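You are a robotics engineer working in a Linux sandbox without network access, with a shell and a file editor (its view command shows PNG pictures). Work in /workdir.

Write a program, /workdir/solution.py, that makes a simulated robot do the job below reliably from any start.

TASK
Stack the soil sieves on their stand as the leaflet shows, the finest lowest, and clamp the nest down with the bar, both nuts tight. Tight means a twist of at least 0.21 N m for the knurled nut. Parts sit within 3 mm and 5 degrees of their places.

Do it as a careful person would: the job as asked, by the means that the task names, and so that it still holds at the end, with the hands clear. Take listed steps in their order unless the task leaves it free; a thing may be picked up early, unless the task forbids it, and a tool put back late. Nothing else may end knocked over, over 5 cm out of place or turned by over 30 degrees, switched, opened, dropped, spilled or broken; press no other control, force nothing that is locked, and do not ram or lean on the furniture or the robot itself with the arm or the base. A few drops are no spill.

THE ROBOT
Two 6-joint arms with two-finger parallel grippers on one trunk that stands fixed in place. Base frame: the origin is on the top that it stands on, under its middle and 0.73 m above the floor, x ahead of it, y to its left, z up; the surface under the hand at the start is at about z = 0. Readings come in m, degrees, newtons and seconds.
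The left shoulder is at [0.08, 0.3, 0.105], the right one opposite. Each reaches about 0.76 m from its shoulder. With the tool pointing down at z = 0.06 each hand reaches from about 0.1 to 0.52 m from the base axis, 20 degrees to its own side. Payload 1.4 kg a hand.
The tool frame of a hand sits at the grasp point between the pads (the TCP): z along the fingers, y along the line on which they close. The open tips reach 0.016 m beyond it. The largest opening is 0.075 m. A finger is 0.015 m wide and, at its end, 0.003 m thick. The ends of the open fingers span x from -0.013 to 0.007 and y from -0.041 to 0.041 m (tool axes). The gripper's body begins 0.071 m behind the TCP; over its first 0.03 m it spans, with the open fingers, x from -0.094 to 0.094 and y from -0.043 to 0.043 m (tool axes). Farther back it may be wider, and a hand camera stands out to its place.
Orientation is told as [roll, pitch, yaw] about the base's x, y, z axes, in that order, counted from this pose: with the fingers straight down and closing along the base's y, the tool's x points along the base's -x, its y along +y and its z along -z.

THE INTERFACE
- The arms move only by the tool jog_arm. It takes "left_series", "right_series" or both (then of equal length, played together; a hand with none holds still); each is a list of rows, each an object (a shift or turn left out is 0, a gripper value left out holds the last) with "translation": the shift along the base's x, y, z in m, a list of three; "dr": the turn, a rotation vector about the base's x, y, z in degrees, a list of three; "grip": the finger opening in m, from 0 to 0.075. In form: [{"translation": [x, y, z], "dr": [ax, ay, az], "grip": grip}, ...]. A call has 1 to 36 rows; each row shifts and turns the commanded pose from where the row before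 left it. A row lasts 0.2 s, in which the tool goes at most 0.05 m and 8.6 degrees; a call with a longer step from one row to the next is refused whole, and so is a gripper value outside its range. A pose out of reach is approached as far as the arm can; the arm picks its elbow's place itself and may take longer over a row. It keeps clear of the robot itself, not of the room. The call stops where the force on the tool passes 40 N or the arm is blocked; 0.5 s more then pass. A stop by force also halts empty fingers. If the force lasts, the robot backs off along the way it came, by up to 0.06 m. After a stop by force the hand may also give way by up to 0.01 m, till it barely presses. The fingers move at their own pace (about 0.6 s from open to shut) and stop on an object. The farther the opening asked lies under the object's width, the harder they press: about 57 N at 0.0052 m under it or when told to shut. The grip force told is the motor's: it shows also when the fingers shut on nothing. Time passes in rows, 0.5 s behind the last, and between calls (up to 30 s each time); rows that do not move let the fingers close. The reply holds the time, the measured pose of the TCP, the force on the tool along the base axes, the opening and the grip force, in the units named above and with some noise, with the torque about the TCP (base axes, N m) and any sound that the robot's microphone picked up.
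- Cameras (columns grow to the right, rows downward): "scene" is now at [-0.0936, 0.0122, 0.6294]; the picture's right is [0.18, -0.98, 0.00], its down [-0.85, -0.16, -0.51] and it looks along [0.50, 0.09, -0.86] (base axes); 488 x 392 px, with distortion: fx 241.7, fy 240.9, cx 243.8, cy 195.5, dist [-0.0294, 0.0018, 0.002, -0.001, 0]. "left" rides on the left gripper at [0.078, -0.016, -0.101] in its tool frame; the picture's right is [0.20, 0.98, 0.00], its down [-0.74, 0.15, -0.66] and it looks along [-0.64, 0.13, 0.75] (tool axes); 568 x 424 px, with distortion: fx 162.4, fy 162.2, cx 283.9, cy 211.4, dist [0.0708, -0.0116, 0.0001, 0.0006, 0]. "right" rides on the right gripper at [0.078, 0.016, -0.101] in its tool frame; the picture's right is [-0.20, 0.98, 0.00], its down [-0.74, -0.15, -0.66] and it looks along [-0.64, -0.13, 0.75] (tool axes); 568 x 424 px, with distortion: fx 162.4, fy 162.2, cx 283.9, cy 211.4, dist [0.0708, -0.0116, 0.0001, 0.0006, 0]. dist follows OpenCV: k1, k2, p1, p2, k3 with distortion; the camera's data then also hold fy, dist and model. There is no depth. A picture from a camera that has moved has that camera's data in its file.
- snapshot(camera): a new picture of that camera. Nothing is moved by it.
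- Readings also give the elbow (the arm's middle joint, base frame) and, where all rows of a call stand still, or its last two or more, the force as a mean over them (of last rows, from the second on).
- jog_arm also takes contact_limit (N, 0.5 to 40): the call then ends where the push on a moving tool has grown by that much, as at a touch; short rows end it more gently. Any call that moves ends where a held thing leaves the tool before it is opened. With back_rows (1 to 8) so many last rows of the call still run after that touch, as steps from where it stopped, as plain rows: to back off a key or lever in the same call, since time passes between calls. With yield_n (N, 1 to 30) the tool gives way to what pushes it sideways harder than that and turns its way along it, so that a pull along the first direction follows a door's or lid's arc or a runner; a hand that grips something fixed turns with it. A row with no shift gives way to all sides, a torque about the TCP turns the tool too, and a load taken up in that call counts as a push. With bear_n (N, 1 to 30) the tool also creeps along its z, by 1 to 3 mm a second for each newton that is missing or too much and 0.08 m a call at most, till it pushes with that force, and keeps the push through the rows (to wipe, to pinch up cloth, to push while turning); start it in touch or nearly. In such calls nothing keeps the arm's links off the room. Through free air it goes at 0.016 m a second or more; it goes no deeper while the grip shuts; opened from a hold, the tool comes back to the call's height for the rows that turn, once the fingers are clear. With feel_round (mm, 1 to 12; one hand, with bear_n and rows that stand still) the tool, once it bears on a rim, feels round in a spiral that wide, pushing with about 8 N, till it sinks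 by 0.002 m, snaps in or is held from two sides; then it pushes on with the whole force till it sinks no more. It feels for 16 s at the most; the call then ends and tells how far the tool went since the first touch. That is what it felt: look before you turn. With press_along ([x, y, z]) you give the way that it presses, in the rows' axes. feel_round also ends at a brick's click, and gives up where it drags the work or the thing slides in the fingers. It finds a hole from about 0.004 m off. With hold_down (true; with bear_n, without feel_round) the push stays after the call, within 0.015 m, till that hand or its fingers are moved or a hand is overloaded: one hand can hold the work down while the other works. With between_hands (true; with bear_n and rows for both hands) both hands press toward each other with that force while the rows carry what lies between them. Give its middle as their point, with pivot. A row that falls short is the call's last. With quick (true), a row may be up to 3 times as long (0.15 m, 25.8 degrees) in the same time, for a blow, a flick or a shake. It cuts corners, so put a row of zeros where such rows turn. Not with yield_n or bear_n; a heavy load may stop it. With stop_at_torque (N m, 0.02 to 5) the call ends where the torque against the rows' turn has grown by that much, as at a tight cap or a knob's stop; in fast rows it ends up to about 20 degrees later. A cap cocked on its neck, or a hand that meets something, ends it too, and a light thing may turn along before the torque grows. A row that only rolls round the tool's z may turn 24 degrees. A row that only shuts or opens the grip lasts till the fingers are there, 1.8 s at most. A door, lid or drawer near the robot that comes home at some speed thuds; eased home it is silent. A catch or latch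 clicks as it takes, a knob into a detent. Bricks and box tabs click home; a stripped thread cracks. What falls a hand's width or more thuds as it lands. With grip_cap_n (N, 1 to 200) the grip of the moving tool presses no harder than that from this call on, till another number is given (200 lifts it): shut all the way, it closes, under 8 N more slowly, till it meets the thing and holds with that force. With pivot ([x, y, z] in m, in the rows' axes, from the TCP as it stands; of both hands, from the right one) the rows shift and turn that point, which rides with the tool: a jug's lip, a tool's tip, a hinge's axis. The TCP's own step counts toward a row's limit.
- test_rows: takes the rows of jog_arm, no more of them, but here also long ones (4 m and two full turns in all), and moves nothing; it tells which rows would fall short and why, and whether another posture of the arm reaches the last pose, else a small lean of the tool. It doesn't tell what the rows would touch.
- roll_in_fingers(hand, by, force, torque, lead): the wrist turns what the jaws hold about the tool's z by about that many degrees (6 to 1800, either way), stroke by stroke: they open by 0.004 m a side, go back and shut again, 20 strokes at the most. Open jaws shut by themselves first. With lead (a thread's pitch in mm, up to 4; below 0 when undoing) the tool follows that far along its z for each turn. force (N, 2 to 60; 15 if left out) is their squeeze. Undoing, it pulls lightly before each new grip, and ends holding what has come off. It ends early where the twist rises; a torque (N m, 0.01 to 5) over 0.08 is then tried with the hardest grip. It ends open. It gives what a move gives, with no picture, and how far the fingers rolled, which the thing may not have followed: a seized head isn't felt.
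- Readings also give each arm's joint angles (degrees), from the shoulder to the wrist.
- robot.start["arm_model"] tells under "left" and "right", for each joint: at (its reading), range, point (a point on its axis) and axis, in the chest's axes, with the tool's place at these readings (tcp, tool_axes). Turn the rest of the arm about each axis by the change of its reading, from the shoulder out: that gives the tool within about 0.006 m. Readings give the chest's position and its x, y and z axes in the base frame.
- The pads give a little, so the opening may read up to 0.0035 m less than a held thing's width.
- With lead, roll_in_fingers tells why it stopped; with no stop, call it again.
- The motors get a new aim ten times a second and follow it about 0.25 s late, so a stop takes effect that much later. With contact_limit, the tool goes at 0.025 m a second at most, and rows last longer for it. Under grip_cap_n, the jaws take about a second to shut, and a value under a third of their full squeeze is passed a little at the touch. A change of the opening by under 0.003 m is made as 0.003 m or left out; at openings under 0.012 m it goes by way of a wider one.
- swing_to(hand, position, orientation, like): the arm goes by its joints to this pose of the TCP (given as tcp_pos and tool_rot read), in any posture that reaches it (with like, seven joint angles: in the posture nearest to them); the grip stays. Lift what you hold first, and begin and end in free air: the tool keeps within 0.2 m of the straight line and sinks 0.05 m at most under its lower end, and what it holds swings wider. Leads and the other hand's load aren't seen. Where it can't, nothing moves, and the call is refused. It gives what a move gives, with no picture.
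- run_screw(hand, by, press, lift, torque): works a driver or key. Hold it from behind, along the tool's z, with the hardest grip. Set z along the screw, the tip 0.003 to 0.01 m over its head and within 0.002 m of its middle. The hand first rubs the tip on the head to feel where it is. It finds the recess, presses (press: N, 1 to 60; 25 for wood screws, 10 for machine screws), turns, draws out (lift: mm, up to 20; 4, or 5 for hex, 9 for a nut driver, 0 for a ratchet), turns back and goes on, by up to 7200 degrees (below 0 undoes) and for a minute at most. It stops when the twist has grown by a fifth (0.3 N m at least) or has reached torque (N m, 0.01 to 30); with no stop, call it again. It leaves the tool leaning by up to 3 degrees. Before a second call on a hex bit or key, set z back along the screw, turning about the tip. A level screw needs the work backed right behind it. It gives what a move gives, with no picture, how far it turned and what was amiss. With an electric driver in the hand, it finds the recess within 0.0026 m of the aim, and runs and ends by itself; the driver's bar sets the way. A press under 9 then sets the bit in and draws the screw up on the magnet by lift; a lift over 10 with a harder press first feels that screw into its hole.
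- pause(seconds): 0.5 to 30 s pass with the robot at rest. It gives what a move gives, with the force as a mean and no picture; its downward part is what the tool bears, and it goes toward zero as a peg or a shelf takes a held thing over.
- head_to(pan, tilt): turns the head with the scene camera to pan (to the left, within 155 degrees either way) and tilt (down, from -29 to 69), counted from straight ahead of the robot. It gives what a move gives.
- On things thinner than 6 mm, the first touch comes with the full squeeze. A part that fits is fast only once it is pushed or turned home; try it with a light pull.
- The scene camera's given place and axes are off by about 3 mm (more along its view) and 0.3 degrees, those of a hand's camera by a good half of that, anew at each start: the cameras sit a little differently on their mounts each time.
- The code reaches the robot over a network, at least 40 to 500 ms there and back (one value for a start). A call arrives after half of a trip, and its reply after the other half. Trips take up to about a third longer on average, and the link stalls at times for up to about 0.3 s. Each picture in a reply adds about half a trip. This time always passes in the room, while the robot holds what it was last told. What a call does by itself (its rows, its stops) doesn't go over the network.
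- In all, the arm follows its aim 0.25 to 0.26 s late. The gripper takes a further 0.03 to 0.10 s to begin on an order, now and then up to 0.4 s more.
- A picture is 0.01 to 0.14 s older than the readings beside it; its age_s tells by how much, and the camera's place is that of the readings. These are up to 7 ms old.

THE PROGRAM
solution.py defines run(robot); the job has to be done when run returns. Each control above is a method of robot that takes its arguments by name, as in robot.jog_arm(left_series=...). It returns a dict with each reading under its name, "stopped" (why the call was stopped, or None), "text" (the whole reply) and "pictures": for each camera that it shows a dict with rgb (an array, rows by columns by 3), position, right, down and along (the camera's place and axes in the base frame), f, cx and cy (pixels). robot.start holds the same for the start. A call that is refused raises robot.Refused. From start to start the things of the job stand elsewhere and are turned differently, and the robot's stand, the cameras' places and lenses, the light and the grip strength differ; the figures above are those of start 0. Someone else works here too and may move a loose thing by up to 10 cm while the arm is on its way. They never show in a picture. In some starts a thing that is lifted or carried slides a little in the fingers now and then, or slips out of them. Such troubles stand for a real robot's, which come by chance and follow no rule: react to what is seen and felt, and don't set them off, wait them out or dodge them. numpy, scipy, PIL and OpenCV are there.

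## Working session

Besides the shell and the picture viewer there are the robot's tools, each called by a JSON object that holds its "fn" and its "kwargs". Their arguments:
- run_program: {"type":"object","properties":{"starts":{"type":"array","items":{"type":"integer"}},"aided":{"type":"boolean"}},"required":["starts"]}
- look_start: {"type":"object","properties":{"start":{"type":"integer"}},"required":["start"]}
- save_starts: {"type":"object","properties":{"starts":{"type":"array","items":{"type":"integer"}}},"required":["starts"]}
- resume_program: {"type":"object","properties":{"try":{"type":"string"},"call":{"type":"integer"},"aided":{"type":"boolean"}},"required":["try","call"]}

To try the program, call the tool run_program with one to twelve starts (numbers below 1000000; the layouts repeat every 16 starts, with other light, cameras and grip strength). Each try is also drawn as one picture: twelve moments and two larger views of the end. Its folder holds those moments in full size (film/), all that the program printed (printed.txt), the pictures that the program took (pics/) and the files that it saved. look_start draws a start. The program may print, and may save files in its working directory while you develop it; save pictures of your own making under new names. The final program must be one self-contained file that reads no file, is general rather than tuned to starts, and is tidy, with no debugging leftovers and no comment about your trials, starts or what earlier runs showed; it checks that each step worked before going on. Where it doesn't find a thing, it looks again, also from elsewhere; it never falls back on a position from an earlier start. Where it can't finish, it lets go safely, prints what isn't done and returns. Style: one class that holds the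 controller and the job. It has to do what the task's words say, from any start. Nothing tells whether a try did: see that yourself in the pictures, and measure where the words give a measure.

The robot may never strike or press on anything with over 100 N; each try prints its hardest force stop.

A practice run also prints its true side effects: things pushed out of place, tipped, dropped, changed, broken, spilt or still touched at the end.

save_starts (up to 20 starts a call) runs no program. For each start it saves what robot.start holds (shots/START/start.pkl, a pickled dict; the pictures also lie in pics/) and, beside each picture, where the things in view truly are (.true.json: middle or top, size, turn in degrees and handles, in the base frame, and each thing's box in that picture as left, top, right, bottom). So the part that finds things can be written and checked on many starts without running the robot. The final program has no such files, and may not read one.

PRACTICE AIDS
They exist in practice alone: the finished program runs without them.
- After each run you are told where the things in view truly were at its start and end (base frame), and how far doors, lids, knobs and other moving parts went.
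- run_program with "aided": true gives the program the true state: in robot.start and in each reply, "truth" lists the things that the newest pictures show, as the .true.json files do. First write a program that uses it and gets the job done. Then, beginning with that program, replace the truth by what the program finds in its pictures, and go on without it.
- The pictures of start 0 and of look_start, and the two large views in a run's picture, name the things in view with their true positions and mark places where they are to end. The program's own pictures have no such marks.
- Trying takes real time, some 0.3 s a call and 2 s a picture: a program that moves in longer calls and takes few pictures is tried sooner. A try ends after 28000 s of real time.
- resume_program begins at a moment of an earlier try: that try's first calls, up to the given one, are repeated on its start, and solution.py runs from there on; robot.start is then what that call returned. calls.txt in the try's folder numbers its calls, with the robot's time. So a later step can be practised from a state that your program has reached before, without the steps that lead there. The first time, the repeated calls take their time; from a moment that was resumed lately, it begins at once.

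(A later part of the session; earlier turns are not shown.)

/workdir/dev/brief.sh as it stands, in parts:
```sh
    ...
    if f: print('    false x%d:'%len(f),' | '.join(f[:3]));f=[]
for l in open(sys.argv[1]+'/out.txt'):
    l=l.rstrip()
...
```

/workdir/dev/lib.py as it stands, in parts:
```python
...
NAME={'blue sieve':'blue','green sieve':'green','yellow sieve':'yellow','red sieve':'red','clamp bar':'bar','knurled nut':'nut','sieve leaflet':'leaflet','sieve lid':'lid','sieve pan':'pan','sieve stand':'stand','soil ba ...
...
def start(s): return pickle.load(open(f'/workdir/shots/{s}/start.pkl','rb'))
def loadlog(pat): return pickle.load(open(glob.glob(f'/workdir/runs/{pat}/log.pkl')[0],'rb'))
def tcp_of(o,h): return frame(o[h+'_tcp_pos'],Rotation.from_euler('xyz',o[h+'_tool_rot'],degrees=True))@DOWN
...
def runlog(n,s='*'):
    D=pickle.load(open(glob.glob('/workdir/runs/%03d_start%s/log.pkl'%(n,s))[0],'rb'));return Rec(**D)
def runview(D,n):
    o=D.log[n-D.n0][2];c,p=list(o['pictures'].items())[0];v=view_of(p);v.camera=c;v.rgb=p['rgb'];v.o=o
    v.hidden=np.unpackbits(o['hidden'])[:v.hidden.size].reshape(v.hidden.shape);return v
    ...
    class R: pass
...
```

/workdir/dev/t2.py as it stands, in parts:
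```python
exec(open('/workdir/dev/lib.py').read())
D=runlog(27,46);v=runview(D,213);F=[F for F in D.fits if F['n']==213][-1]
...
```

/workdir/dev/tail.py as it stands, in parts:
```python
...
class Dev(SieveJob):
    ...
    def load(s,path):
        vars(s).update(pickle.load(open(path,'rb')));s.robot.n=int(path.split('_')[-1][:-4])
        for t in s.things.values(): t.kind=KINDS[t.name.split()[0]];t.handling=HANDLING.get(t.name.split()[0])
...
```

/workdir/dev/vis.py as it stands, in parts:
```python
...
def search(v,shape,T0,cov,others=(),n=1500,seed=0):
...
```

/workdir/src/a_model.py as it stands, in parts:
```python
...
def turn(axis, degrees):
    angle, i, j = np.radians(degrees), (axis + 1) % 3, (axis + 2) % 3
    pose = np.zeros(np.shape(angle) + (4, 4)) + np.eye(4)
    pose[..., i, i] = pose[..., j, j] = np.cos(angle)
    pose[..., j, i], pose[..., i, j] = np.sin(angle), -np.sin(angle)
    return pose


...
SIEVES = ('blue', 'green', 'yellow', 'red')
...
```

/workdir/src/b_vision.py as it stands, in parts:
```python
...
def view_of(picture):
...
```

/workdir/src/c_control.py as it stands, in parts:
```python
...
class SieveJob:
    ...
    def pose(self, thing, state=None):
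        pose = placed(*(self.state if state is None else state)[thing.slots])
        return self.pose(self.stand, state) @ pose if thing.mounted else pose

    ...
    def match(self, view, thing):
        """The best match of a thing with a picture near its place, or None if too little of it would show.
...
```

```bash
cd /workdir; cat > dev/seg.sh <<'E'
#!/bin/bash
# seg.sh run start a b [grep -v pattern]
python3 - "$@" <<'PY'
import sys,re
r,s,a,b=sys.argv[1:5];n=0;k=0;skip=sys.argv[5] if len(sys.argv)>5 else '^$'
for l in open('/workdir/runs/%03d_start%s/out.txt'%(int(r),s)):
    m=re.match(r'  [#@](\d+) ',l);n=int(m[1]) if m else n
    if int(a)<=n<=int(b) and not re.search('^   ALL|route|'+skip,l):
        print(l.rstrip().replace(', ',',').replace(' jog_','').replace('0.','.')[:150]);k+=1
        if k>=45: print('...');break
PY
E
chmod +x dev/seg.sh; cat > dev/acc.py <<'E'
# acc.py run : estimated and true offsets of the parts in the stand's frame (mm)
exec(open('/workdir/dev/lib.py').read())
import re
for d in sorted(glob.glob('/workdir/runs/%03d_start*'%int(sys.argv[1]))):
    txt=open(d+'/out.txt').read();est={m[1]:np.array(m[2].split(),float) for m in re.finditer(r'SEAT (\w+) \[([^\]]*)\]',txt)}
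    D=pickle.load(open(d+'/log.pkl','rb'));T={}
    for l in D['log']:
        for t in l[2].get('truth',[]): T[NAME[t['name']]]=t
    yaw=float(re.search(r'\nstand True \[[^\]]*\] (\S+)',txt)[1]);R=turn(Z,-yaw)[:2,:2]
    print(d[-2:],' | '.join('%s %4.1f%5.1f (%4.1f%5.1f)'%(n[:2],*est[n][:2],*(R@np.subtract(T[n]['centre'][:2],T['stand']['centre'][:2])*1e3)) for n in('pan',*SIEVES,'lid') if n in est))
E
python3 dev/acc.py 27; python3 - <<'E'
import json;print(json.load(open('/workdir/shots/0/pics/000_scene.true.json'))['things'][0])
E
```

```text
32 pa  0.4  1.7 (-0.6  1.3) | bl -0.4  1.0 (-0.6  1.3) | gr -1.1 -0.3 (-1.3 -0.6) | ye -0.3  0.8 (-0.6  1.3) | re  0.1  0.3 (-1.9  0.7) | li -0.2  0.1 (-2.8  1.0)
33 pa -1.6  1.0 ( 0.3  2.0) | bl  1.2  0.9 (-0.7  2.1) | gr -0.4  1.0 (-0.7  2.1) | ye  0.1 -0.3 ( 0.2  1.0) | re -0.3 -0.2 ( 0.2  1.0) | li -0.9 -0.3 (-0.8  1.1)
34 pa  0.9 -2.1 ( 1.0 -0.1) | bl  0.8  0.7 ( 1.0 -0.1) | gr -0.1 -1.4 ( 0.9 -1.1) | ye  0.3 -0.9 ( 1.0 -0.1) | re  0.0  0.0 ( 1.1  0.9) | li  0.2 -0.4 ( 1.1  0.9)
35 pa -1.0 -1.6 (-0.2 -1.0) | bl  0.9 -0.2 ( 1.0 -0.2) | gr  1.7 -0.9 ( 1.0 -0.2) | ye  0.5  0.2 ( 0.0  0.0) | re -1.3  0.2 (-0.8  1.1) | li  0.1  0.3 ( 0.2  1.0)
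36 pa -0.3 -1.6 (-0.2 -1.0) | bl -0.2 -0.3 (-1.0  0.2) | gr -0.5 -0.2 ( 0.2  1.0) | ye -0.6  0.5 ( 0.0  0.0) | re  0.6 -0.5 ( 1.0 -0.2) | li  1.4 -0.9 ( 2.2  0.6)
37 pa -0.4 -0.3 (-1.0 -0.3) | bl -1.1 -0.6 (-1.0 -0.3) | gr -0.3 -0.4 ( 0.0  0.0) | ye -0.7 -0.6 (-1.0 -0.3) | re -0.4  0.5 (-0.3  1.0) | li -1.2  1.1 (-1.5  1.6)
38 pa  1.1  1.6 ( 1.0  2.0) | bl  0.1  0.3 ( 2.0  3.0) | gr  1.7  0.9 ( 2.0  2.0) | ye -0.6 -0.7 ( 1.0  1.0) | re  1.1 -0.0 ( 1.0  0.0) | li  0.9 -1.7 ( 1.0  0.0)
39 pa -0.6  0.5 ( 0.3  1.0) | bl  0.8  0.3 ( 0.3  1.0) | gr -0.4 -0.1 ( 0.3  1.0) | ye  0.6  0.4 ( 0.0  0.0) | re  0.3 -0.9 ( 1.0 -0.3) | li  1.1 -0.8 ( 1.0 -0.3)
40 pa  0.9  1.8 ( 0.6  2.2) | bl -0.9  0.1 (-0.2  1.0) | gr -1.3  1.0 (-0.2  1.0) | ye  0.3 -0.3 ( 1.0  0.2) | re  0.1  0.5 ( 0.8  1.2) | li  1.2 -0.1 ( 1.0  0.2)
42 pa  1.5  1.1 ( 0.0  0.0) | bl -0.8 -0.5 (-0.9 -0.4) | gr -0.5  0.2 ( 0.4 -0.9) | ye  0.3  0.3 ( 0.4 -0.9) | re -0.0  0.1 ( 0.0  0.0) | li -1.0  1.4 (-1.3  0.5)
46 pa  0.7  1.1 (-0.2  2.0) | bl -0.2  1.0 ( 0.0  0.0) | gr -0.5  0.9 (-1.0 -0.1) | ye -0.1 -0.6 ( 0.1 -1.0) | re  1.1 -0.3 ( 0.1 -1.0) | li -0.1  0.1 ( 0.1 -1.0)
47 pa -0.4  0.9 (-1.2  0.7) | bl -1.1  0.3 (-1.2  0.7) | gr -0.8 -0.4 ( 0.0  0.0) | ye  0.4 -0.8 ( 0.3 -1.0) | re  1.1 -0.3 ( 1.2 -0.7) | li  1.8 -0.7 ( 0.0  0.0)
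{'name': 'sieve stand', 'centre': [0.378, 0.066, 0.096], 'size': [0.2, 0.135, 0.191], 'yaw': 110.0, 'tilt': 0, 'foot_top_z': [0.0, 0.191], 'box': [220, 120, 290, 190]}
```

```bash
cd /workdir; cat > dev/t2.py <<'E'
exec(open('/workdir/dev/lib.py').read())
import re
rows=[]
for d in sorted(glob.glob('/workdir/runs/027_start*')):
    L=open(d+'/out.txt').read().split('\n');D=runlog(27,d[-2:]);yaw=float(re.search(r'\nstand True \[[^\]]*\] (\S+)','\n'.join(L))[1])
    for i,l in enumerate(L):
        m=re.search(r'SEAT (pan|blue|green|yellow|red|lid) \[([^\]]*)\]',l)
        if not m or 'MISS at 1:' not in L[i-5]: continue
        miss=np.array(re.search(r'\[([^\]]*)\]',L[i-5])[1].split(),float)[:3];n=int(L[i-4].split()[0][1:]);h={'l':'left','r':'right'}[L[i-4].split()[2]]
        seat=turn(Z,yaw)[:3,:3]@np.array(m[2].split(),float)
        A,B=tcp_of(D.log[n-2][2],h),tcp_of(D.log[n][2],h);v=runview(D,n-1);M=inv(tcp_of(D.log[0][2],h))@view_of(D.log[0][2]['pictures'][h]).pose;S=v.pose@inv(M)
        fwd=A[:3,2]*[1,1,0];fwd/=norm(fwd);side=np.cross([0,0,1],fwd);w=re.search(r'\] \[ *(\S+) +(\S+)',L[i-7]);R=np.array([fwd,side*(np.sign(float(w[2])*(A[:3,1]@side)) if m[1]!='lid' else 1),[0,0,1]])
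        rows.append((m[1],*R@miss,*R@(seat-miss),*R@(S[:3,3]-A[:3,3])*1e3,*R@(B[:3,3]-S[:3,3])*1e3,*R@np.array(D.log[n-2][2][h+'_force']),*R@np.array(D.log[n][2][h+'_force'])))
for k in('pan','sieve','lid'):
    A=np.array([r[1:] for r in rows if r[0]==k or k=='sieve' and r[0] in SIEVES]);print(k,len(A))
    for i,t in enumerate(['miss','moved','creep before snap','tool at release','F before','F after']): print('   %-18s'%t,A[:,3*i:3*i+3].mean(0).round(1),A[:,3*i:3*i+3].std(0).round(1))
    print('   corr moved~tool',[np.corrcoef(A[:,3+c],A[:,9+c])[0,1].round(2) for c in(0,1)],'tool~F',[np.corrcoef(A[:,12+c],A[:,9+c])[0,1].round(2) for c in(0,1)])
E
python3 dev/t2.py
```

```text
pan 12
   miss               [0.3 0.  1.4] [0.4 0.4 0.6]
   moved              [-1.  -1.2 -1.1] [0.8 0.7 0.7]
   creep before snap  [ 0.1 -0.  -0. ] [0.4 0.3 0.2]
   tool at release    [ 0.4  0.2 -0. ] [0.5 0.5 0.5]
   F before           [-0.2  0.4  0.1] [1.3 1.1 1.1]
   F after            [-0.   0.2 -0.3] [1.8 1.4 0.8]
   corr moved~tool [np.float64(0.07), np.float64(0.17)] tool~F [np.float64(0.33), np.float64(0.67)]
sieve 49
   miss               [ 0.1 -0.   0.9] [0.4 0.4 0.6]
   moved              [ 0.1 -0.2 -0.5] [0.6 0.6 0.5]
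   creep before snap  [ 0.1 -0.1  0.2] [0.5 0.4 0.8]
   tool at release    [ 0.4  0.3 -0.1] [0.7 0.6 0.8]
   F before           [0.9 0.  0.8] [2.3 1.5 1.4]
   F after            [ 0.5 -0.2  0.5] [2.  1.2 1.1]
   corr moved~tool [np.float64(-0.25), np.float64(-0.3)] tool~F [np.float64(0.06), np.float64(0.01)]
lid 12
   miss               [0.3 0.1 1. ] [0.4 0.5 0.5]
   moved              [ 0.4 -0.3 -1.1] [0.6 0.7 0.6]
   creep before snap  [-0.  -0.1  0. ] [0.5 0.3 0.5]
   tool at release    [0.2 0.3 0. ] [0.6 0.6 0.6]
   F before           [2.  0.3 0.9] [1.6 0.6 1.2]
   F after            [ 1.1 -0.1  0.6] [2.2 0.4 1.6]
   corr moved~tool [np.float64(-0.74), np.float64(-0.37)] tool~F [np.float64(-0.2), np.float64(-0.31)]
```

```bash
cd /workdir; cat > dev/t2.py <<'E'
exec(open('/workdir/dev/lib.py').read())
for s in (38,32,33):
    D=runlog(27,s);last={};print(s)
    for n,l in enumerate(D.log):
        for t in l[2].get('truth',[]):
            k=NAME[t['name']];c=np.array(t['centre'][:2])
            if k in('pan','lid','stand',*SIEVES) and (k=='stand' or 'stand' in last and norm(c-last['stand'][-1][1])<.005):
                if k not in last or norm(c-last[k][-1][1])>.0005: last.setdefault(k,[]).append((n,c))
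    for k,v in last.items(): print('  ',k,' '.join('%d:%s'%(n,','.join('%d'%x for x in np.round((c-last['stand'][0][1])*1e3))) for n,c in v))
E
python3 dev/t2.py; dev/seg.sh 27 38 100 111 watch
```

```text
38
   stand 0:0,0
   pan 38:-2,-3 40:-1,-2 42:-3,0 44:-2,0 48:-2,2 70:-1,1 164:-2,1
   blue 62:-2,0 64:-1,1 66:0,1 70:-1,0 101:-1,1 103:-1,2 133:-1,1 135:0,1 164:-3,2
   green 91:0,-3 93:-1,-2 95:-1,0 97:0,0 99:-1,1 101:-2,1 103:-1,2 133:0,1 135:0,0 164:-2,1 179:-3,2 196:-2,2
   yellow 127:0,3 129:0,1 131:0,0 135:1,0 160:1,1 164:-3,1 188:-3,2 196:-1,1
   red 152:0,-1 156:0,0 158:0,1 164:-3,1 179:-4,2 180:-3,2 182:-2,-1 184:-1,0 186:-1,1 188:2,1 192:0,-1 194:0,1 196:-1,1 198:0,2 221:0,1
   lid 217:-2,1 221:0,0 223:-1,0 225:1,1 231:0,1
32
   stand 0:0,0
   pan 40:-3,1 46:-3,-1 48:-2,-1 50:-1,-2 51:-2,-1 55:-2,0 109:-2,-1 511:-1,-1 513:-2,-1 582:-1,-1
   blue 78:-3,1 82:-2,0 86:-1,-1 506:0,-1 514:-1,-1
   green 103:0,-3 107:1,-2 109:0,-1 111:1,-1
   yellow 127:-4,0 131:-1,-1
   red 153:-3,0 155:-2,-1 157:-1,1 159:-1,0 161:-1,-1 163:-1,0 242:-1,-1 513:-1,0 514:-1,-2 534:-1,-1 535:-1,-2 538:-1,-1 557:-1,-2 582:0,-2
   lid 178:0,0 180:-1,0 182:-1,-1 184:-1,0 188:0,-1 514:0,-3 534:0,-2 535:0,-3 536:0,-2 539:-1,-2 541:0,-2 562:0,-3
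33
   stand 0:0,0 286:1,0 287:0,0 290:1,0
   pan 41:0,-1 43:0,-2 45:1,-2 51:0,-1 77:-1,0
   blue 69:-2,4 71:-1,3 73:-1,2 75:-1,1 106:0,0 464:-1,0 492:-1,-1
   green 94:0,-2 100:1,-2 102:1,0 104:0,0 106:0,-1 132:0,0 492:-1,-1
   yellow 124:-3,1 126:-1,1 128:-1,0 130:0,0 132:1,0 459:0,0
   red 148:-2,-1 150:0,0 154:1,1 156:1,0 464:0,0
   lid 174:-2,0 176:0,-1 178:1,-1 180:2,0 182:1,0 184:1,-1 209:1,0 352:1,-1 459:1,0 464:0,0 492:0,-1
  @100 r sight stand True sc .70 ev 382 su 1.2 d [-.7 -.2 -.5  .1 -.1  .1] [.3884,-.0173,.0,89.8891]
   MISS at 3: [-.4  .4  3.6 -.  -.1  .1]
  #101 r 3 t221.2 [.3418,-.0033,.1089] F [2.0,.8,1.0] T [-.05,.02,.0] w .0029 53.8   {'contact_limit': 12}
  @102 r sight stand True sc .74 ev 343 su 1.0 d [-.2  .4 -.7  .1 -.   .1] [.3884,-.0173,.0,89.8882]
   MISS at 1: [-1.1 -.2  .  -.1 -.   . ]
  #103 r 2 t223.2 [.3435,-.0025,.1102] F [-3.4,-1.6,-2.4] T [-.01,-.05,-.06] w .0029 54.1   {'contact_limit': 12}
  @104 r sight stand True sc .67 ev 382 su 2.5 d [-.9  .2 -.8  .1 -.2  .2] [.3884,-.0173,.0,89.8815]
   MISS at 1: [ .2  1.2  1.3  .2 -.1  .2]
  #105 r 2 t225.1 [.3436,-.0025,.1104] F [-3.7,-1.8,-3.4] T [-.01,-.03,-.06] w .0029 54.2   {'contact_limit': 12}
  @106 r sight stand True sc .66 ev 386 su 1.1 d [-.3  .1 -.5  .1 -.1  .3] [.3884,-.0173,.0,89.8783]
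   MISS at 1: [ .2  1.4  1.5  .2 -.1  .2]
  #107 r 2 t227.1 [.3432,-.0028,.1099] F [-1.8,-.7,-1.0] T [-.01,.02,.02] w .0029 54.2   {'contact_limit': 12}
  @108 r sight stand True sc .68 ev 387 su .6 d [ .1  .1 -.3  .1 -.1  .2] [.3884,-.0173,.0,89.8768]
   MISS at 1: [-.2  1.2  .9  .2 -.1  .3]
  #109 r 1 t229.1 [.3431,-.0028,.1098] F [-.4,-.3,.5] T [-.03,.01,-.02] w .0257 .0
  #110 r 5 t23.8 [.3442,-.002,.1355] F [-.4,-1.3,-1.7] T [.02,-.01,-.01] w .0257 .1
  @111 r sight stand True sc .68 ev 371 su .2 d [.1 .3 .1 .  .  .1] [.3884,-.0173,.0,89.8766]
  @111 r sight green True sc .69 ev 240 su .4 d [ .9  .7 -.2  .2 -.1 -.1] [.0017,.0009,.0696,.0,-.0341,.2243]
   SEAT green [1.7 .9 .6] .2
== MARK fit the green 111 real 501 [([.39,-.018,.096],0),([.389,-.016,.087],0)]
```

```bash
cd /workdir; cat > solution.py <<'E'
def run(robot):
    def show(tag,o):
        print(tag,o['right_tcp_pos'],o['right_gripper_width'],o['right_finger_force'],o['right_force'],[(t['name'][:3],t['centre'][:2]) for t in o.get('truth',[]) if 'sieve' in t['name'] and 'leaf' not in t['name'] and 'lid' not in t['name']])
    show('before',robot.pause(seconds=2))
    show('cap',robot.jog_arm(right_series=[{'grip':0.0},{},{},{}],grip_cap_n=4))
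    show('open',robot.jog_arm(right_series=[{'grip':0.026}]))
E
sed -n 160,168p runs/027_start38/calls.txt | cut -c1-160
```

```text
160 313.4 s jog_arm
161 313.6 s snapshot
162 315.5 s jog_arm
163 315.7 s snapshot
164 317.6 s jog_arm
165 319.4 s jog_arm
166 319.6 s snapshot
167 320.6 s snapshot
168 320.9 s snapshot
```

{"fn": "resume_program", "kwargs": {"try": "027_start38", "call": 163, "aided": true}}

```text
start 38: the program ran to its end; ended at 321 s after 3 calls; force stops 0; side effects: none; picture: runs/028_start38/film.png
truly, at the start (base frame, m): sieve stand middle [0.39, -0.018, 0.096], turned 90.0 degrees; sieve pan middle [0.437, -0.53, 0.015], turned -44.0 degrees; blue sieve middle [0.219, 0.348, 0.018], turned -92.0 degrees; green sieve middle [0.228, -0.372, 0.018], turned 120.0 degrees; yellow sieve middle [0.391, 0.159, 0.018], turned -87.0 degrees; red sieve middle [0.273, -0.199, 0.018], turned -73.0 degrees; sieve lid middle [0.251, 0.214, 0.017], turned -168.0 degrees; clamp bar middle [0.47, 0.364, 0.008], turned 87.0 degrees; knurled nut middle [0.499, -0.35, 0.01], turned -76.0 degrees; knurled nut middle [0.434, -0.36, 0.01], turned 94.0 degrees; sieve leaflet middle [0.624, -0.056, 0.133], turned -90.0 degrees; soil bag packet middle [0.64, -0.5, 0.025], turned -86.0 degrees
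truly, at the end (base frame, m): sieve stand middle [0.39, -0.018, 0.096], turned 90.0 degrees; sieve pan middle [0.389, -0.017, 0.033], turned 53.0 degrees; blue sieve middle [0.39, -0.017, 0.059], turned 150.0 degrees; green sieve middle [0.39, -0.018, 0.087], turned -128.0 degrees; yellow sieve middle [0.391, -0.017, 0.115], turned -87.0 degrees; red sieve middle [0.39, -0.017, 0.143], turned -62.0 degrees; sieve lid middle [0.251, 0.214, 0.017], turned -168.0 degrees; clamp bar middle [0.47, 0.364, 0.008], turned 87.0 degrees; knurled nut middle [0.499, -0.35, 0.01], turned -76.0 degrees; knurled nut middle [0.434, -0.36, 0.01], turned 94.0 degrees; sieve leaflet middle [0.624, -0.056, 0.133], turned -90.0 degrees
before [0.3518, 0.0241, 0.1687] 0.0029 54.3 [2.8, 2.8, 2.2] [('sie', [0.39, -0.018]), ('sie', [0.389, -0.017]), ('blu', [0.39, -0.017]), ('gre', [0.39, -0.018]), ('yel', [0.391, -0.017]), ('red', [0.39, -0.017])]
cap [0.3517, 0.024, 0.1687] 0.0038 7.5 [2.3, 2.0, 1.1] [('sie', [0.39, -0.018]), ('sie', [0.389, -0.017]), ('blu', [0.39, -0.017]), ('gre', [0.39, -0.018]), ('yel', [0.391, -0.017]), ('red', [0.391, -0.017])]
open [0.3518, 0.0238, 0.1687] 0.0257 0.1 [3.0, 2.7, 1.7] [('sie', [0.39, -0.018]), ('sie', [0.389, -0.017]), ('blu', [0.39, -0.017]), ('gre', [0.39, -0.018]), ('yel', [0.391, -0.017]), ('red', [0.39, -0.017])]
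```

```bash
cd /workdir; sed -i "/show('cap'/d" solution.py; cat solution.py | tail -2
```

```text
    show('before',robot.pause(seconds=2))
    show('open',robot.jog_arm(right_series=[{'grip':0.026}]))
```

{"fn": "resume_program", "kwargs": {"try": "027_start38", "call": 163, "aided": true}}

```text
start 38: the program ran to its end; ended at 320 s after 2 calls; force stops 0; side effects: none; picture: runs/029_start38/film.png
truly, at the start (base frame, m): sieve stand middle [0.39, -0.018, 0.096], turned 90.0 degrees; sieve pan middle [0.437, -0.53, 0.015], turned -44.0 degrees; blue sieve middle [0.219, 0.348, 0.018], turned -92.0 degrees; green sieve middle [0.228, -0.372, 0.018], turned 120.0 degrees; yellow sieve middle [0.391, 0.159, 0.018], turned -87.0 degrees; red sieve middle [0.273, -0.199, 0.018], turned -73.0 degrees; sieve lid middle [0.251, 0.214, 0.017], turned -168.0 degrees; clamp bar middle [0.47, 0.364, 0.008], turned 87.0 degrees; knurled nut middle [0.499, -0.35, 0.01], turned -76.0 degrees; knurled nut middle [0.434, -0.36, 0.01], turned 94.0 degrees; sieve leaflet middle [0.624, -0.056, 0.133], turned -90.0 degrees; soil bag packet middle [0.64, -0.5, 0.025], turned -86.0 degrees
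truly, at the end (base frame, m): sieve stand middle [0.39, -0.018, 0.096], turned 90.0 degrees; sieve pan middle [0.388, -0.017, 0.033], turned 53.0 degrees; blue sieve middle [0.388, -0.017, 0.059], turned 149.0 degrees; green sieve middle [0.388, -0.017, 0.087], turned -129.0 degrees; yellow sieve middle [0.387, -0.016, 0.115], turned -88.0 degrees; red sieve middle [0.387, -0.016, 0.143], turned -64.0 degrees; sieve lid middle [0.251, 0.214, 0.017], turned -168.0 degrees; clamp bar middle [0.47, 0.364, 0.008], turned 87.0 degrees; knurled nut middle [0.499, -0.35, 0.01], turned -76.0 degrees; knurled nut middle [0.434, -0.36, 0.01], turned 94.0 degrees; sieve leaflet middle [0.624, -0.056, 0.133], turned -90.0 degrees
before [0.3519, 0.0243, 0.1686] 0.0029 54.2 [2.8, 3.4, 2.5] [('sie', [0.39, -0.018]), ('sie', [0.389, -0.017]), ('blu', [0.39, -0.017]), ('gre', [0.39, -0.018]), ('yel', [0.391, -0.017]), ('red', [0.39, -0.017])]
open [0.3529, 0.0238, 0.1691] 0.0259 0.0 [2.7, 3.6, 1.0] [('sie', [0.39, -0.018]), ('sie', [0.388, -0.017]), ('blu', [0.388, -0.017]), ('gre', [0.388, -0.017]), ('yel', [0.387, -0.016]), ('red', [0.387, -0.016])]
```

```bash
cd /workdir; wc -l src/*.py; cat src/a_model.py
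```

```text
  291 src/a_model.py
  286 src/b_vision.py
  453 src/c_control.py
  380 src/d_job.py
 1410 total
"""Stacks the soil sieves on their stand and clamps the nest with the bar and the two nuts.

Things are found by matching drawings of them with the pictures. Each sighting feeds a Kalman filter
that holds the places of the things and the errors of the arms' readings. Lengths are in metres and
angles in degrees; a pose is a 4 x 4 matrix, and most helpers also take whole stacks of poses.
"""
from collections import Counter
from itertools import groupby, product
from types import SimpleNamespace as Rec

import cv2
import numpy as np
from numpy.linalg import inv, norm
from scipy.sparse.csgraph import dijkstra
from scipy.spatial.transform import Rotation

# ---------------------------------------------------------------------------------------- geometry

X, Y, Z = range(3)


def shift(x=0.0, y=0.0, z=0.0):
    offset = np.stack(np.broadcast_arrays(x, y, z), -1)
    pose = np.zeros(offset.shape[:-1] + (4, 4)) + np.eye(4)
    pose[..., :3, 3] = offset
    return pose


def turn(axis, degrees):
    angle, i, j = np.radians(degrees), (axis + 1) % 3, (axis + 2) % 3
    pose = np.zeros(np.shape(angle) + (4, 4)) + np.eye(4)
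    pose[..., i, i] = pose[..., j, j] = np.cos(angle)
    pose[..., j, i], pose[..., i, j] = np.sin(angle), -np.sin(angle)
    return pose


def frame(position, rotation):
    pose = shift(*position)
    pose[:3, :3] = rotation.as_matrix()
    return pose


def placed(x, y, z, yaw, roll, pitch):
    return shift(x, y, z) @ turn(Z, yaw) @ turn(X, roll) @ turn(Y, pitch)


def carry(pose, points):
    return np.asarray(points) @ np.swapaxes(pose[..., :3, :3], -1, -2) + pose[..., None, :3, 3]


def gap(pose, origin):
    """The shift and the rotation vector (in radians) that lead from origin to pose."""
    return np.r_[pose[:3, 3] - origin[:3, 3], Rotation.from_matrix(pose[:3, :3] @ origin[:3, :3].T).as_rotvec()]


def stepped(pose, step):
    """The pose after a step as gap tells it."""
    return frame(pose[:3, 3] + step[:3], Rotation.from_rotvec(step[3:]) * Rotation.from_matrix(pose[:3, :3]))


def between(start, end, count):
    return np.array([stepped(start, gap(end, start) * share) for share in np.linspace(0, 1, count + 1)])


def spread(metres, degrees):
    """The covariance of a pose that is uncertain by so much."""
    return np.diag([metres ** 2] * 3 + [np.radians(degrees) ** 2] * 3)


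def heading(pose):
    return np.degrees(np.arctan2(pose[..., 1, 0], pose[..., 0, 0]))


def lean(pose):
    return np.degrees(np.arccos(np.clip(pose[..., 2, 2], -1, 1)))


# ----------------------------------------------------------------------------------------- the arms

SIDE = {'left': 1, 'right': -1}
OTHER = {'left': 'right', 'right': 'left'}
SHOULDER = {hand: shift(.06, .3 * side, .105) for hand, side in SIDE.items()}
LOWEST = np.array([-148, -88, 2, -88, -88, -118])
HIGHEST = np.array([148, 118, 175, 88, 88, 118])
DOWN = turn(Y, 180)
WRIST_TO_TCP = shift(.044, 0, .1663)


def links(shoulder, q):
    """The poses of upper arm, forearm, wrist and tool at the joint angles q."""
    upper = shoulder @ turn(Z, q[..., 0]) @ shift(x=.02) @ turn(Y, q[..., 1])
    fore = upper @ shift(z=.264) @ turn(Y, q[..., 2] - 90)
    wrist = fore @ shift(.245, 0, .06) @ turn(Y, q[..., 3] - 90)
    return upper, fore, wrist, wrist @ shift(z=-.074) @ turn(X, q[..., 4]) @ turn(Z, q[..., 5]) @ DOWN @ WRIST_TO_TCP


def forward(shoulder, q):
    return links(shoulder, q)[-1]


def backward(shoulder, tool):
    """The joint angles for a pose of the tool; they are NaN where it is out of reach."""
    tool = inv(shoulder) @ tool
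    x, y, z = np.moveaxis((tool @ inv(WRIST_TO_TCP))[..., :3, 3], -1, 0)
    yaw = np.arctan2(y, x)
    wrist = turn(Z, -np.degrees(yaw)) @ tool @ DOWN
    pitch = np.arctan2(wrist[..., 0, 2], wrist[..., 2, 2])
    out, up = np.hypot(x, y) - .02 + .074 * np.sin(pitch), z + .074 * np.cos(pitch)
    span, upper, fore = np.hypot(out, up), .264, np.hypot(.245, .06)
    with np.errstate(invalid='ignore'):
        lift = np.arctan2(out, up) - np.arccos((upper ** 2 + span ** 2 - fore ** 2) / (2 * upper * span))
        bend = np.arccos((span ** 2 - upper ** 2 - fore ** 2) / (2 * upper * fore)) + np.arctan2(.06, .245)
    swing, roll = np.arcsin(np.clip(-wrist[..., 1, 2], -1, 1)), np.arctan2(wrist[..., 1, 0], wrist[..., 1, 1])
    return np.degrees(np.stack([yaw, lift, bend, pitch - lift - bend + np.pi, swing, roll], -1))


def leeway(q):
    """How far the joints stay from their limits and from the stretched arm."""
    return np.nan_to_num(np.minimum(np.minimum(q - LOWEST, HIGHEST - q).min(-1), q[..., 2] - 22), nan=-99)


def weight_on(q):
    """The relative torque that gravity puts on each joint."""
    upper, fore, wrist = np.moveaxis(np.radians(np.cumsum(q[..., 1:4], -1) - [0, 104, 180]), -1, 0)
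    swing = np.radians(q[..., 4])
    hand = -np.sin(wrist) * (.3 + .7 * np.cos(swing))
    return np.stack([0 * hand, np.sin(upper) + .7 * np.cos(fore) + .3 * hand, np.cos(fore) + .4 * hand, hand,
                     -np.sin(swing) * np.cos(wrist), 0 * hand], -1)


def pointing(azimuth, tilt):
    """The tool leaning so that its fingers point towards azimuth; they close along a level line."""
    return turn(Z, azimuth) @ turn(Y, -np.asarray(tilt)) @ DOWN


def beads(*strings):
    """Spheres (x, y, z, radius), from strings of them given by the first, the last and their number."""
    return np.vstack([np.linspace(*string) for string in strings])


ARM_SPHERES = (beads(((0, 0, .03, .036), (0, 0, .264, .05), 5)),
               beads(((.04, 0, .06, .045), (.245, 0, .06, .045), 5)),
               beads(((.02, 0, -.04, .035), (.075, 0, -.074, .035), 2), ((-.015, 0, -.074, .03), (.04, 0, -.074, .035), 2)))
HAND_SPHERES = beads(*[((-.002, y, z, .013), (-.085, y, z, .013), 6) for y in (-.029, 0, .029) for z in (-.061, -.077)],
                     ((-.044, 0, -.105, .032), (-.044, 0, -.17, .035), 3), ((-.01, 0, -.12, .015), (.06, 0, -.115, .015), 4))
FINGER_SPHERES = beads(((.004, .001, .009, .004), (.001, .011, -.04, .011), 6),
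                       ((-.004, .001, .012, .004), (-.024, .003, -.017, .006), 4),
                       ((-.016, .007, -.03, .009), (-.05, .01, -.045, .011), 3),
                       ((-.038, .006, -.03, .007), (-.084, .011, -.055, .011), 4))
FINGER_SECTIONS = ((.012, .003, .008, -.004), (.016, .003, -.002, -.005), (-.015, .0075, .009, -.028),
                   (-.056, .026, .009, -.095), (-.07, .026, .01, -.097))


def hand_spheres(hand, opening):
    """The fingers' spheres and those of the rest of the hand, in the tool's frame."""
    finger = FINGER_SPHERES + [0, opening / 2, 0, 0]
    return np.vstack([finger, finger * [1, -1, 1, 1]]), np.vstack([HAND_SPHERES, [.088, -.018 * SIDE[hand], -.11, .023]])


def arm_spheres(shoulder, q):
    return np.concatenate([placed_spheres(*pair) for pair in zip(links(shoulder, q), ARM_SPHERES)], -2)


def placed_spheres(pose, spheres):
    centres = carry(pose, spheres[:, :3])
    return np.concatenate([centres, np.broadcast_to(spheres[:, 3:], centres.shape[:-1] + (1,))], -1)


# --------------------------------------------------------------------------------------- the things

PLATE_TOP, ROD_OFFSET, ROD_TOP = .018, .078, .191
RIM_RADIUS, SPIGOT, BAR_HEIGHT, NUT_HEIGHT = .05, .007, .016, .02
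SIEVES = ('blue', 'green', 'yellow', 'red')

# Red, green and blue as they look where the table is 140, 140, 140; the fourth number marks bare metal.
TABLE, BLACK, STEEL, MESH = np.array([(140, 140, 140, 0), (50, 50, 50, 0), (158, 158, 153, 1), (140, 135, 128, 0)])
PLATE, WHITE, PAPER, CARD = np.array([(197, 189, 178, 0), (215, 208, 200, 0), (250, 246, 245, 0), (125, 95, 65, 0)])
PAINT = dict(zip(SIEVES, np.array([(50, 76, 145, 0), (48, 110, 66, 0), (196, 165, 45, 0), (175, 56, 50, 0)])))


def lathe(profile, colours, x=0.0):
    """The faces of a round body with a profile of (radius, height) corners."""
    return [('wall' if a[0] == b[0] else 'disc', (x, 0.0), a, b, colour) for a, b, colour in zip(profile, profile[1:], colours)]


def shelter(radius, height):
    """The space under a round body, which lies in its shadow."""
    return [('shadow', (0.0, 0.0), (radius, height), (0, height), None)]


def block(low, high, colour):
    return [('box', (0.0, 0.0), low, high, colour)]


def raised(faces, x, y, z):
    """The same faces at another place."""
    return [(kind, xy, tuple(np.add(a, (x, y, z))), tuple(np.add(b, (x, y, z))), colour) if kind == 'box' else
            (kind, (xy[0] + x, xy[1] + y), (a[0], a[1] + z), (b[0], b[1] + z), colour)
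            for kind, xy, a, b, colour in faces]


def post(radius, bottom, top, x=0.0):
    return shift(x, 0, (bottom + top) / 2), np.array([radius, (top - bottom) / 2])


def slab(low, high):
    return shift(*np.add(low, high) / 2), np.subtract(high, low) / 2


def catalogue():
    """For each kind of thing the faces that it shows, the solids that it fills, and the ways in which it is
    sought on the table as (z, yaw, roll, pitch): as it belongs, and as it may lie after a fall."""
    def kind(faces, solids, yaws=(0,), pitch=0, fallen=(), blur=.25):
        return Rec(faces=faces, solids=solids, size=solids[0][1].max(),
                   upright=[(0, yaw, 0, pitch) for yaw in yaws], fallen=list(fallen), blur=blur)

    def all_round(z, pitch):
        return [(z, yaw, 0, pitch) for yaw in range(0, 360, 20)]

    spigot = [(.0443, 0), (.0443, SPIGOT), (RIM_RADIUS, SPIGOT)]
    stand = block((-.1, -.0678, .0013), (.1, .0678, .017), PLATE)
    stand += lathe([(.0527, PLATE_TOP), (.0527, .025), (.0575, .025), (.0575, PLATE_TOP)], [BLACK * 1.2] * 3)
    bar = block((-.096, -.019, .0004), (.096, .019, .0156), STEEL)
    bar += lathe([(.0125, BAR_HEIGHT + 1e-5), (0, BAR_HEIGHT + 1e-5)], [STEEL * .5])
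    for x in (-ROD_OFFSET, ROD_OFFSET):
        stand += lathe([(.004, .022), (.004, ROD_TOP), (0, ROD_TOP)], [STEEL] * 2, x)
        bar += lathe([(.0049, BAR_HEIGHT + 1e-5), (0, BAR_HEIGHT + 1e-5)], [BLACK], x)
    sieve = spigot + [(RIM_RADIUS, .035), (.0474, .035), (.0474, .0102), (.0432, .0102), (0, .0102)]
    return dict(
        {name: kind(lathe(sieve, [paint, paint, paint, 1.15 * paint, paint, .62 * paint, MESH]) + shelter(.0499, SPIGOT),
                    [post(RIM_RADIUS, 0, .035)], fallen=[(.035, 0, 0, 180)])
         for name, paint in PAINT.items()},
        stand=kind(stand, [slab((-.1, -.068, 0), (.1, .068, PLATE_TOP)), post(.057, 0, .025),
                           post(.004, 0, ROD_TOP, -ROD_OFFSET), post(.004, 0, ROD_TOP, ROD_OFFSET)], range(0, 180, 12)),
        pan=kind(lathe([(RIM_RADIUS, 0), (RIM_RADIUS, .03), (.0475, .03), (.0475, .0045), (0, .0045)],
                       [.92 * WHITE, WHITE, 1.05 * WHITE, .84 * WHITE]), [post(RIM_RADIUS, 0, .03)], fallen=[(.03, 0, 0, 180)]),
        lid=kind(lathe(spigot + [(RIM_RADIUS, .0108), (.0106, .0108), (.0106, .0327), (0, .0327)],
                       [WHITE, WHITE, .9 * WHITE, WHITE, BLACK, BLACK]) + shelter(.0499, SPIGOT), [post(RIM_RADIUS, 0, .011), post(.0105, .011, .033)]),
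        bar=kind(bar, [slab((-.096, -.019, 0), (.096, .019, BAR_HEIGHT))], range(0, 180, 6)),
        nut=kind(lathe([(.0087, 0), (.0087, .0065), (.0162, .0065), (.0162, NUT_HEIGHT), (.0042, NUT_HEIGHT), (0, NUT_HEIGHT)],
                       [.9 * BLACK] * 4 + [.2 * BLACK]) + lathe([(.0087, 0), (.0055, 0), (0, 0)], [.9 * BLACK, .2 * BLACK]),
                 [post(.016, 0, NUT_HEIGHT)], fallen=[(NUT_HEIGHT, 0, 0, 180), *all_round(.0162, 90)]),
        leaflet=kind(block((0, -.21, 0), (.002, .21, .305), PAPER),
                     [slab((-.003, -.21, 0), (.003, .21, .306)), (turn(Y, -30) @ shift(.16, 0, .12), np.array([.03, .21, .12]))],
                     (-6, 0, 6), 30, blur=3),
        packet=kind(block((-.055, -.08, 0), (.055, .06, .05), WHITE) + block((-.055, .06, 0), (.055, .08, .05), CARD),
                    [slab((-.055, -.08, 0), (.055, .08, .05))], range(0, 360, 20), blur=3))


KINDS = catalogue()

# For each part: where the TCP grips it (off its middle, above its foot), the fingers' opening, the height of
# its seat on the stand, and how far it sinks into that seat.
HANDLING = {name: Rec(aside=.0488, height=.031, opening=.026, seat=PLATE_TOP + .023 + .028 * i, depth=SPIGOT)
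            for i, name in enumerate(SIEVES)}
HANDLING.update(pan=Rec(aside=.0488, height=.027, opening=.026, seat=PLATE_TOP, depth=.0085),
                lid=Rec(aside=0, height=.0295, opening=.044, seat=PLATE_TOP + .135, depth=SPIGOT),
                bar=Rec(aside=0, height=.0185, opening=.06, seat=PLATE_TOP + .146, depth=ROD_TOP - PLATE_TOP - .146),
                nut=Rec(aside=0, height=.0195, opening=.05, seat=ROD_TOP - .004, depth=.004))
BAR_TOP, PITCH = HANDLING['bar'].seat + BAR_HEIGHT, .00125
TABLE_TOP = slab((-1, -1, -.1), (1, 1, 0))
FIXTURES = [slab((.745, -1, 0), (1, 1, 1)), post(.06, 0, .06), (turn(Y, -12) @ shift(z=.35), np.array([.045, .35]))]
FIXTURES += [(shift(*shoulder[:2, 3]) @ pose, size) for shoulder in SHOULDER.values()
             for pose, size in (slab((-.035, -.1, 0), (.035, .1, .01)), post(.05, 0, .1))]


def distance(spheres, solids):
    """The least distance between spheres and solids, which are cylinders or boxes with their half sizes."""
    least = np.full(spheres.shape[:-2], 1.0)
    for pose, size in solids:
        local = abs((spheres[..., :3] - pose[:3, 3]) @ pose[:3, :3])
        if len(size) == 2:
            local = np.stack([np.hypot(local[..., 0], local[..., 1]), local[..., 2]], -1)
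        excess = local - size
        signed = norm(np.maximum(excess, 0), axis=-1) + np.minimum(excess.max(-1), 0)
        least = np.minimum(least, (signed - spheres[..., 3]).min(-1))
    return least


def cover(solids):
    """Small spheres over the top and the bottom of solids."""
    spheres = []
    for pose, size in solids:
        half = size[[0, -2]]
        points = np.array(list(product(*[np.linspace(-h, h, int(h / .009) + 2) for h in half], (-size[-1], size[-1]))))
        if len(size) == 2:
            points[:, :2] *= (abs(points[:, :2]).max(1) / np.maximum(norm(points[:, :2], axis=1), 1e-9))[:, None]
        spheres.append(np.c_[carry(pose, points), np.zeros(len(points))])
    return np.vstack(spheres)
```

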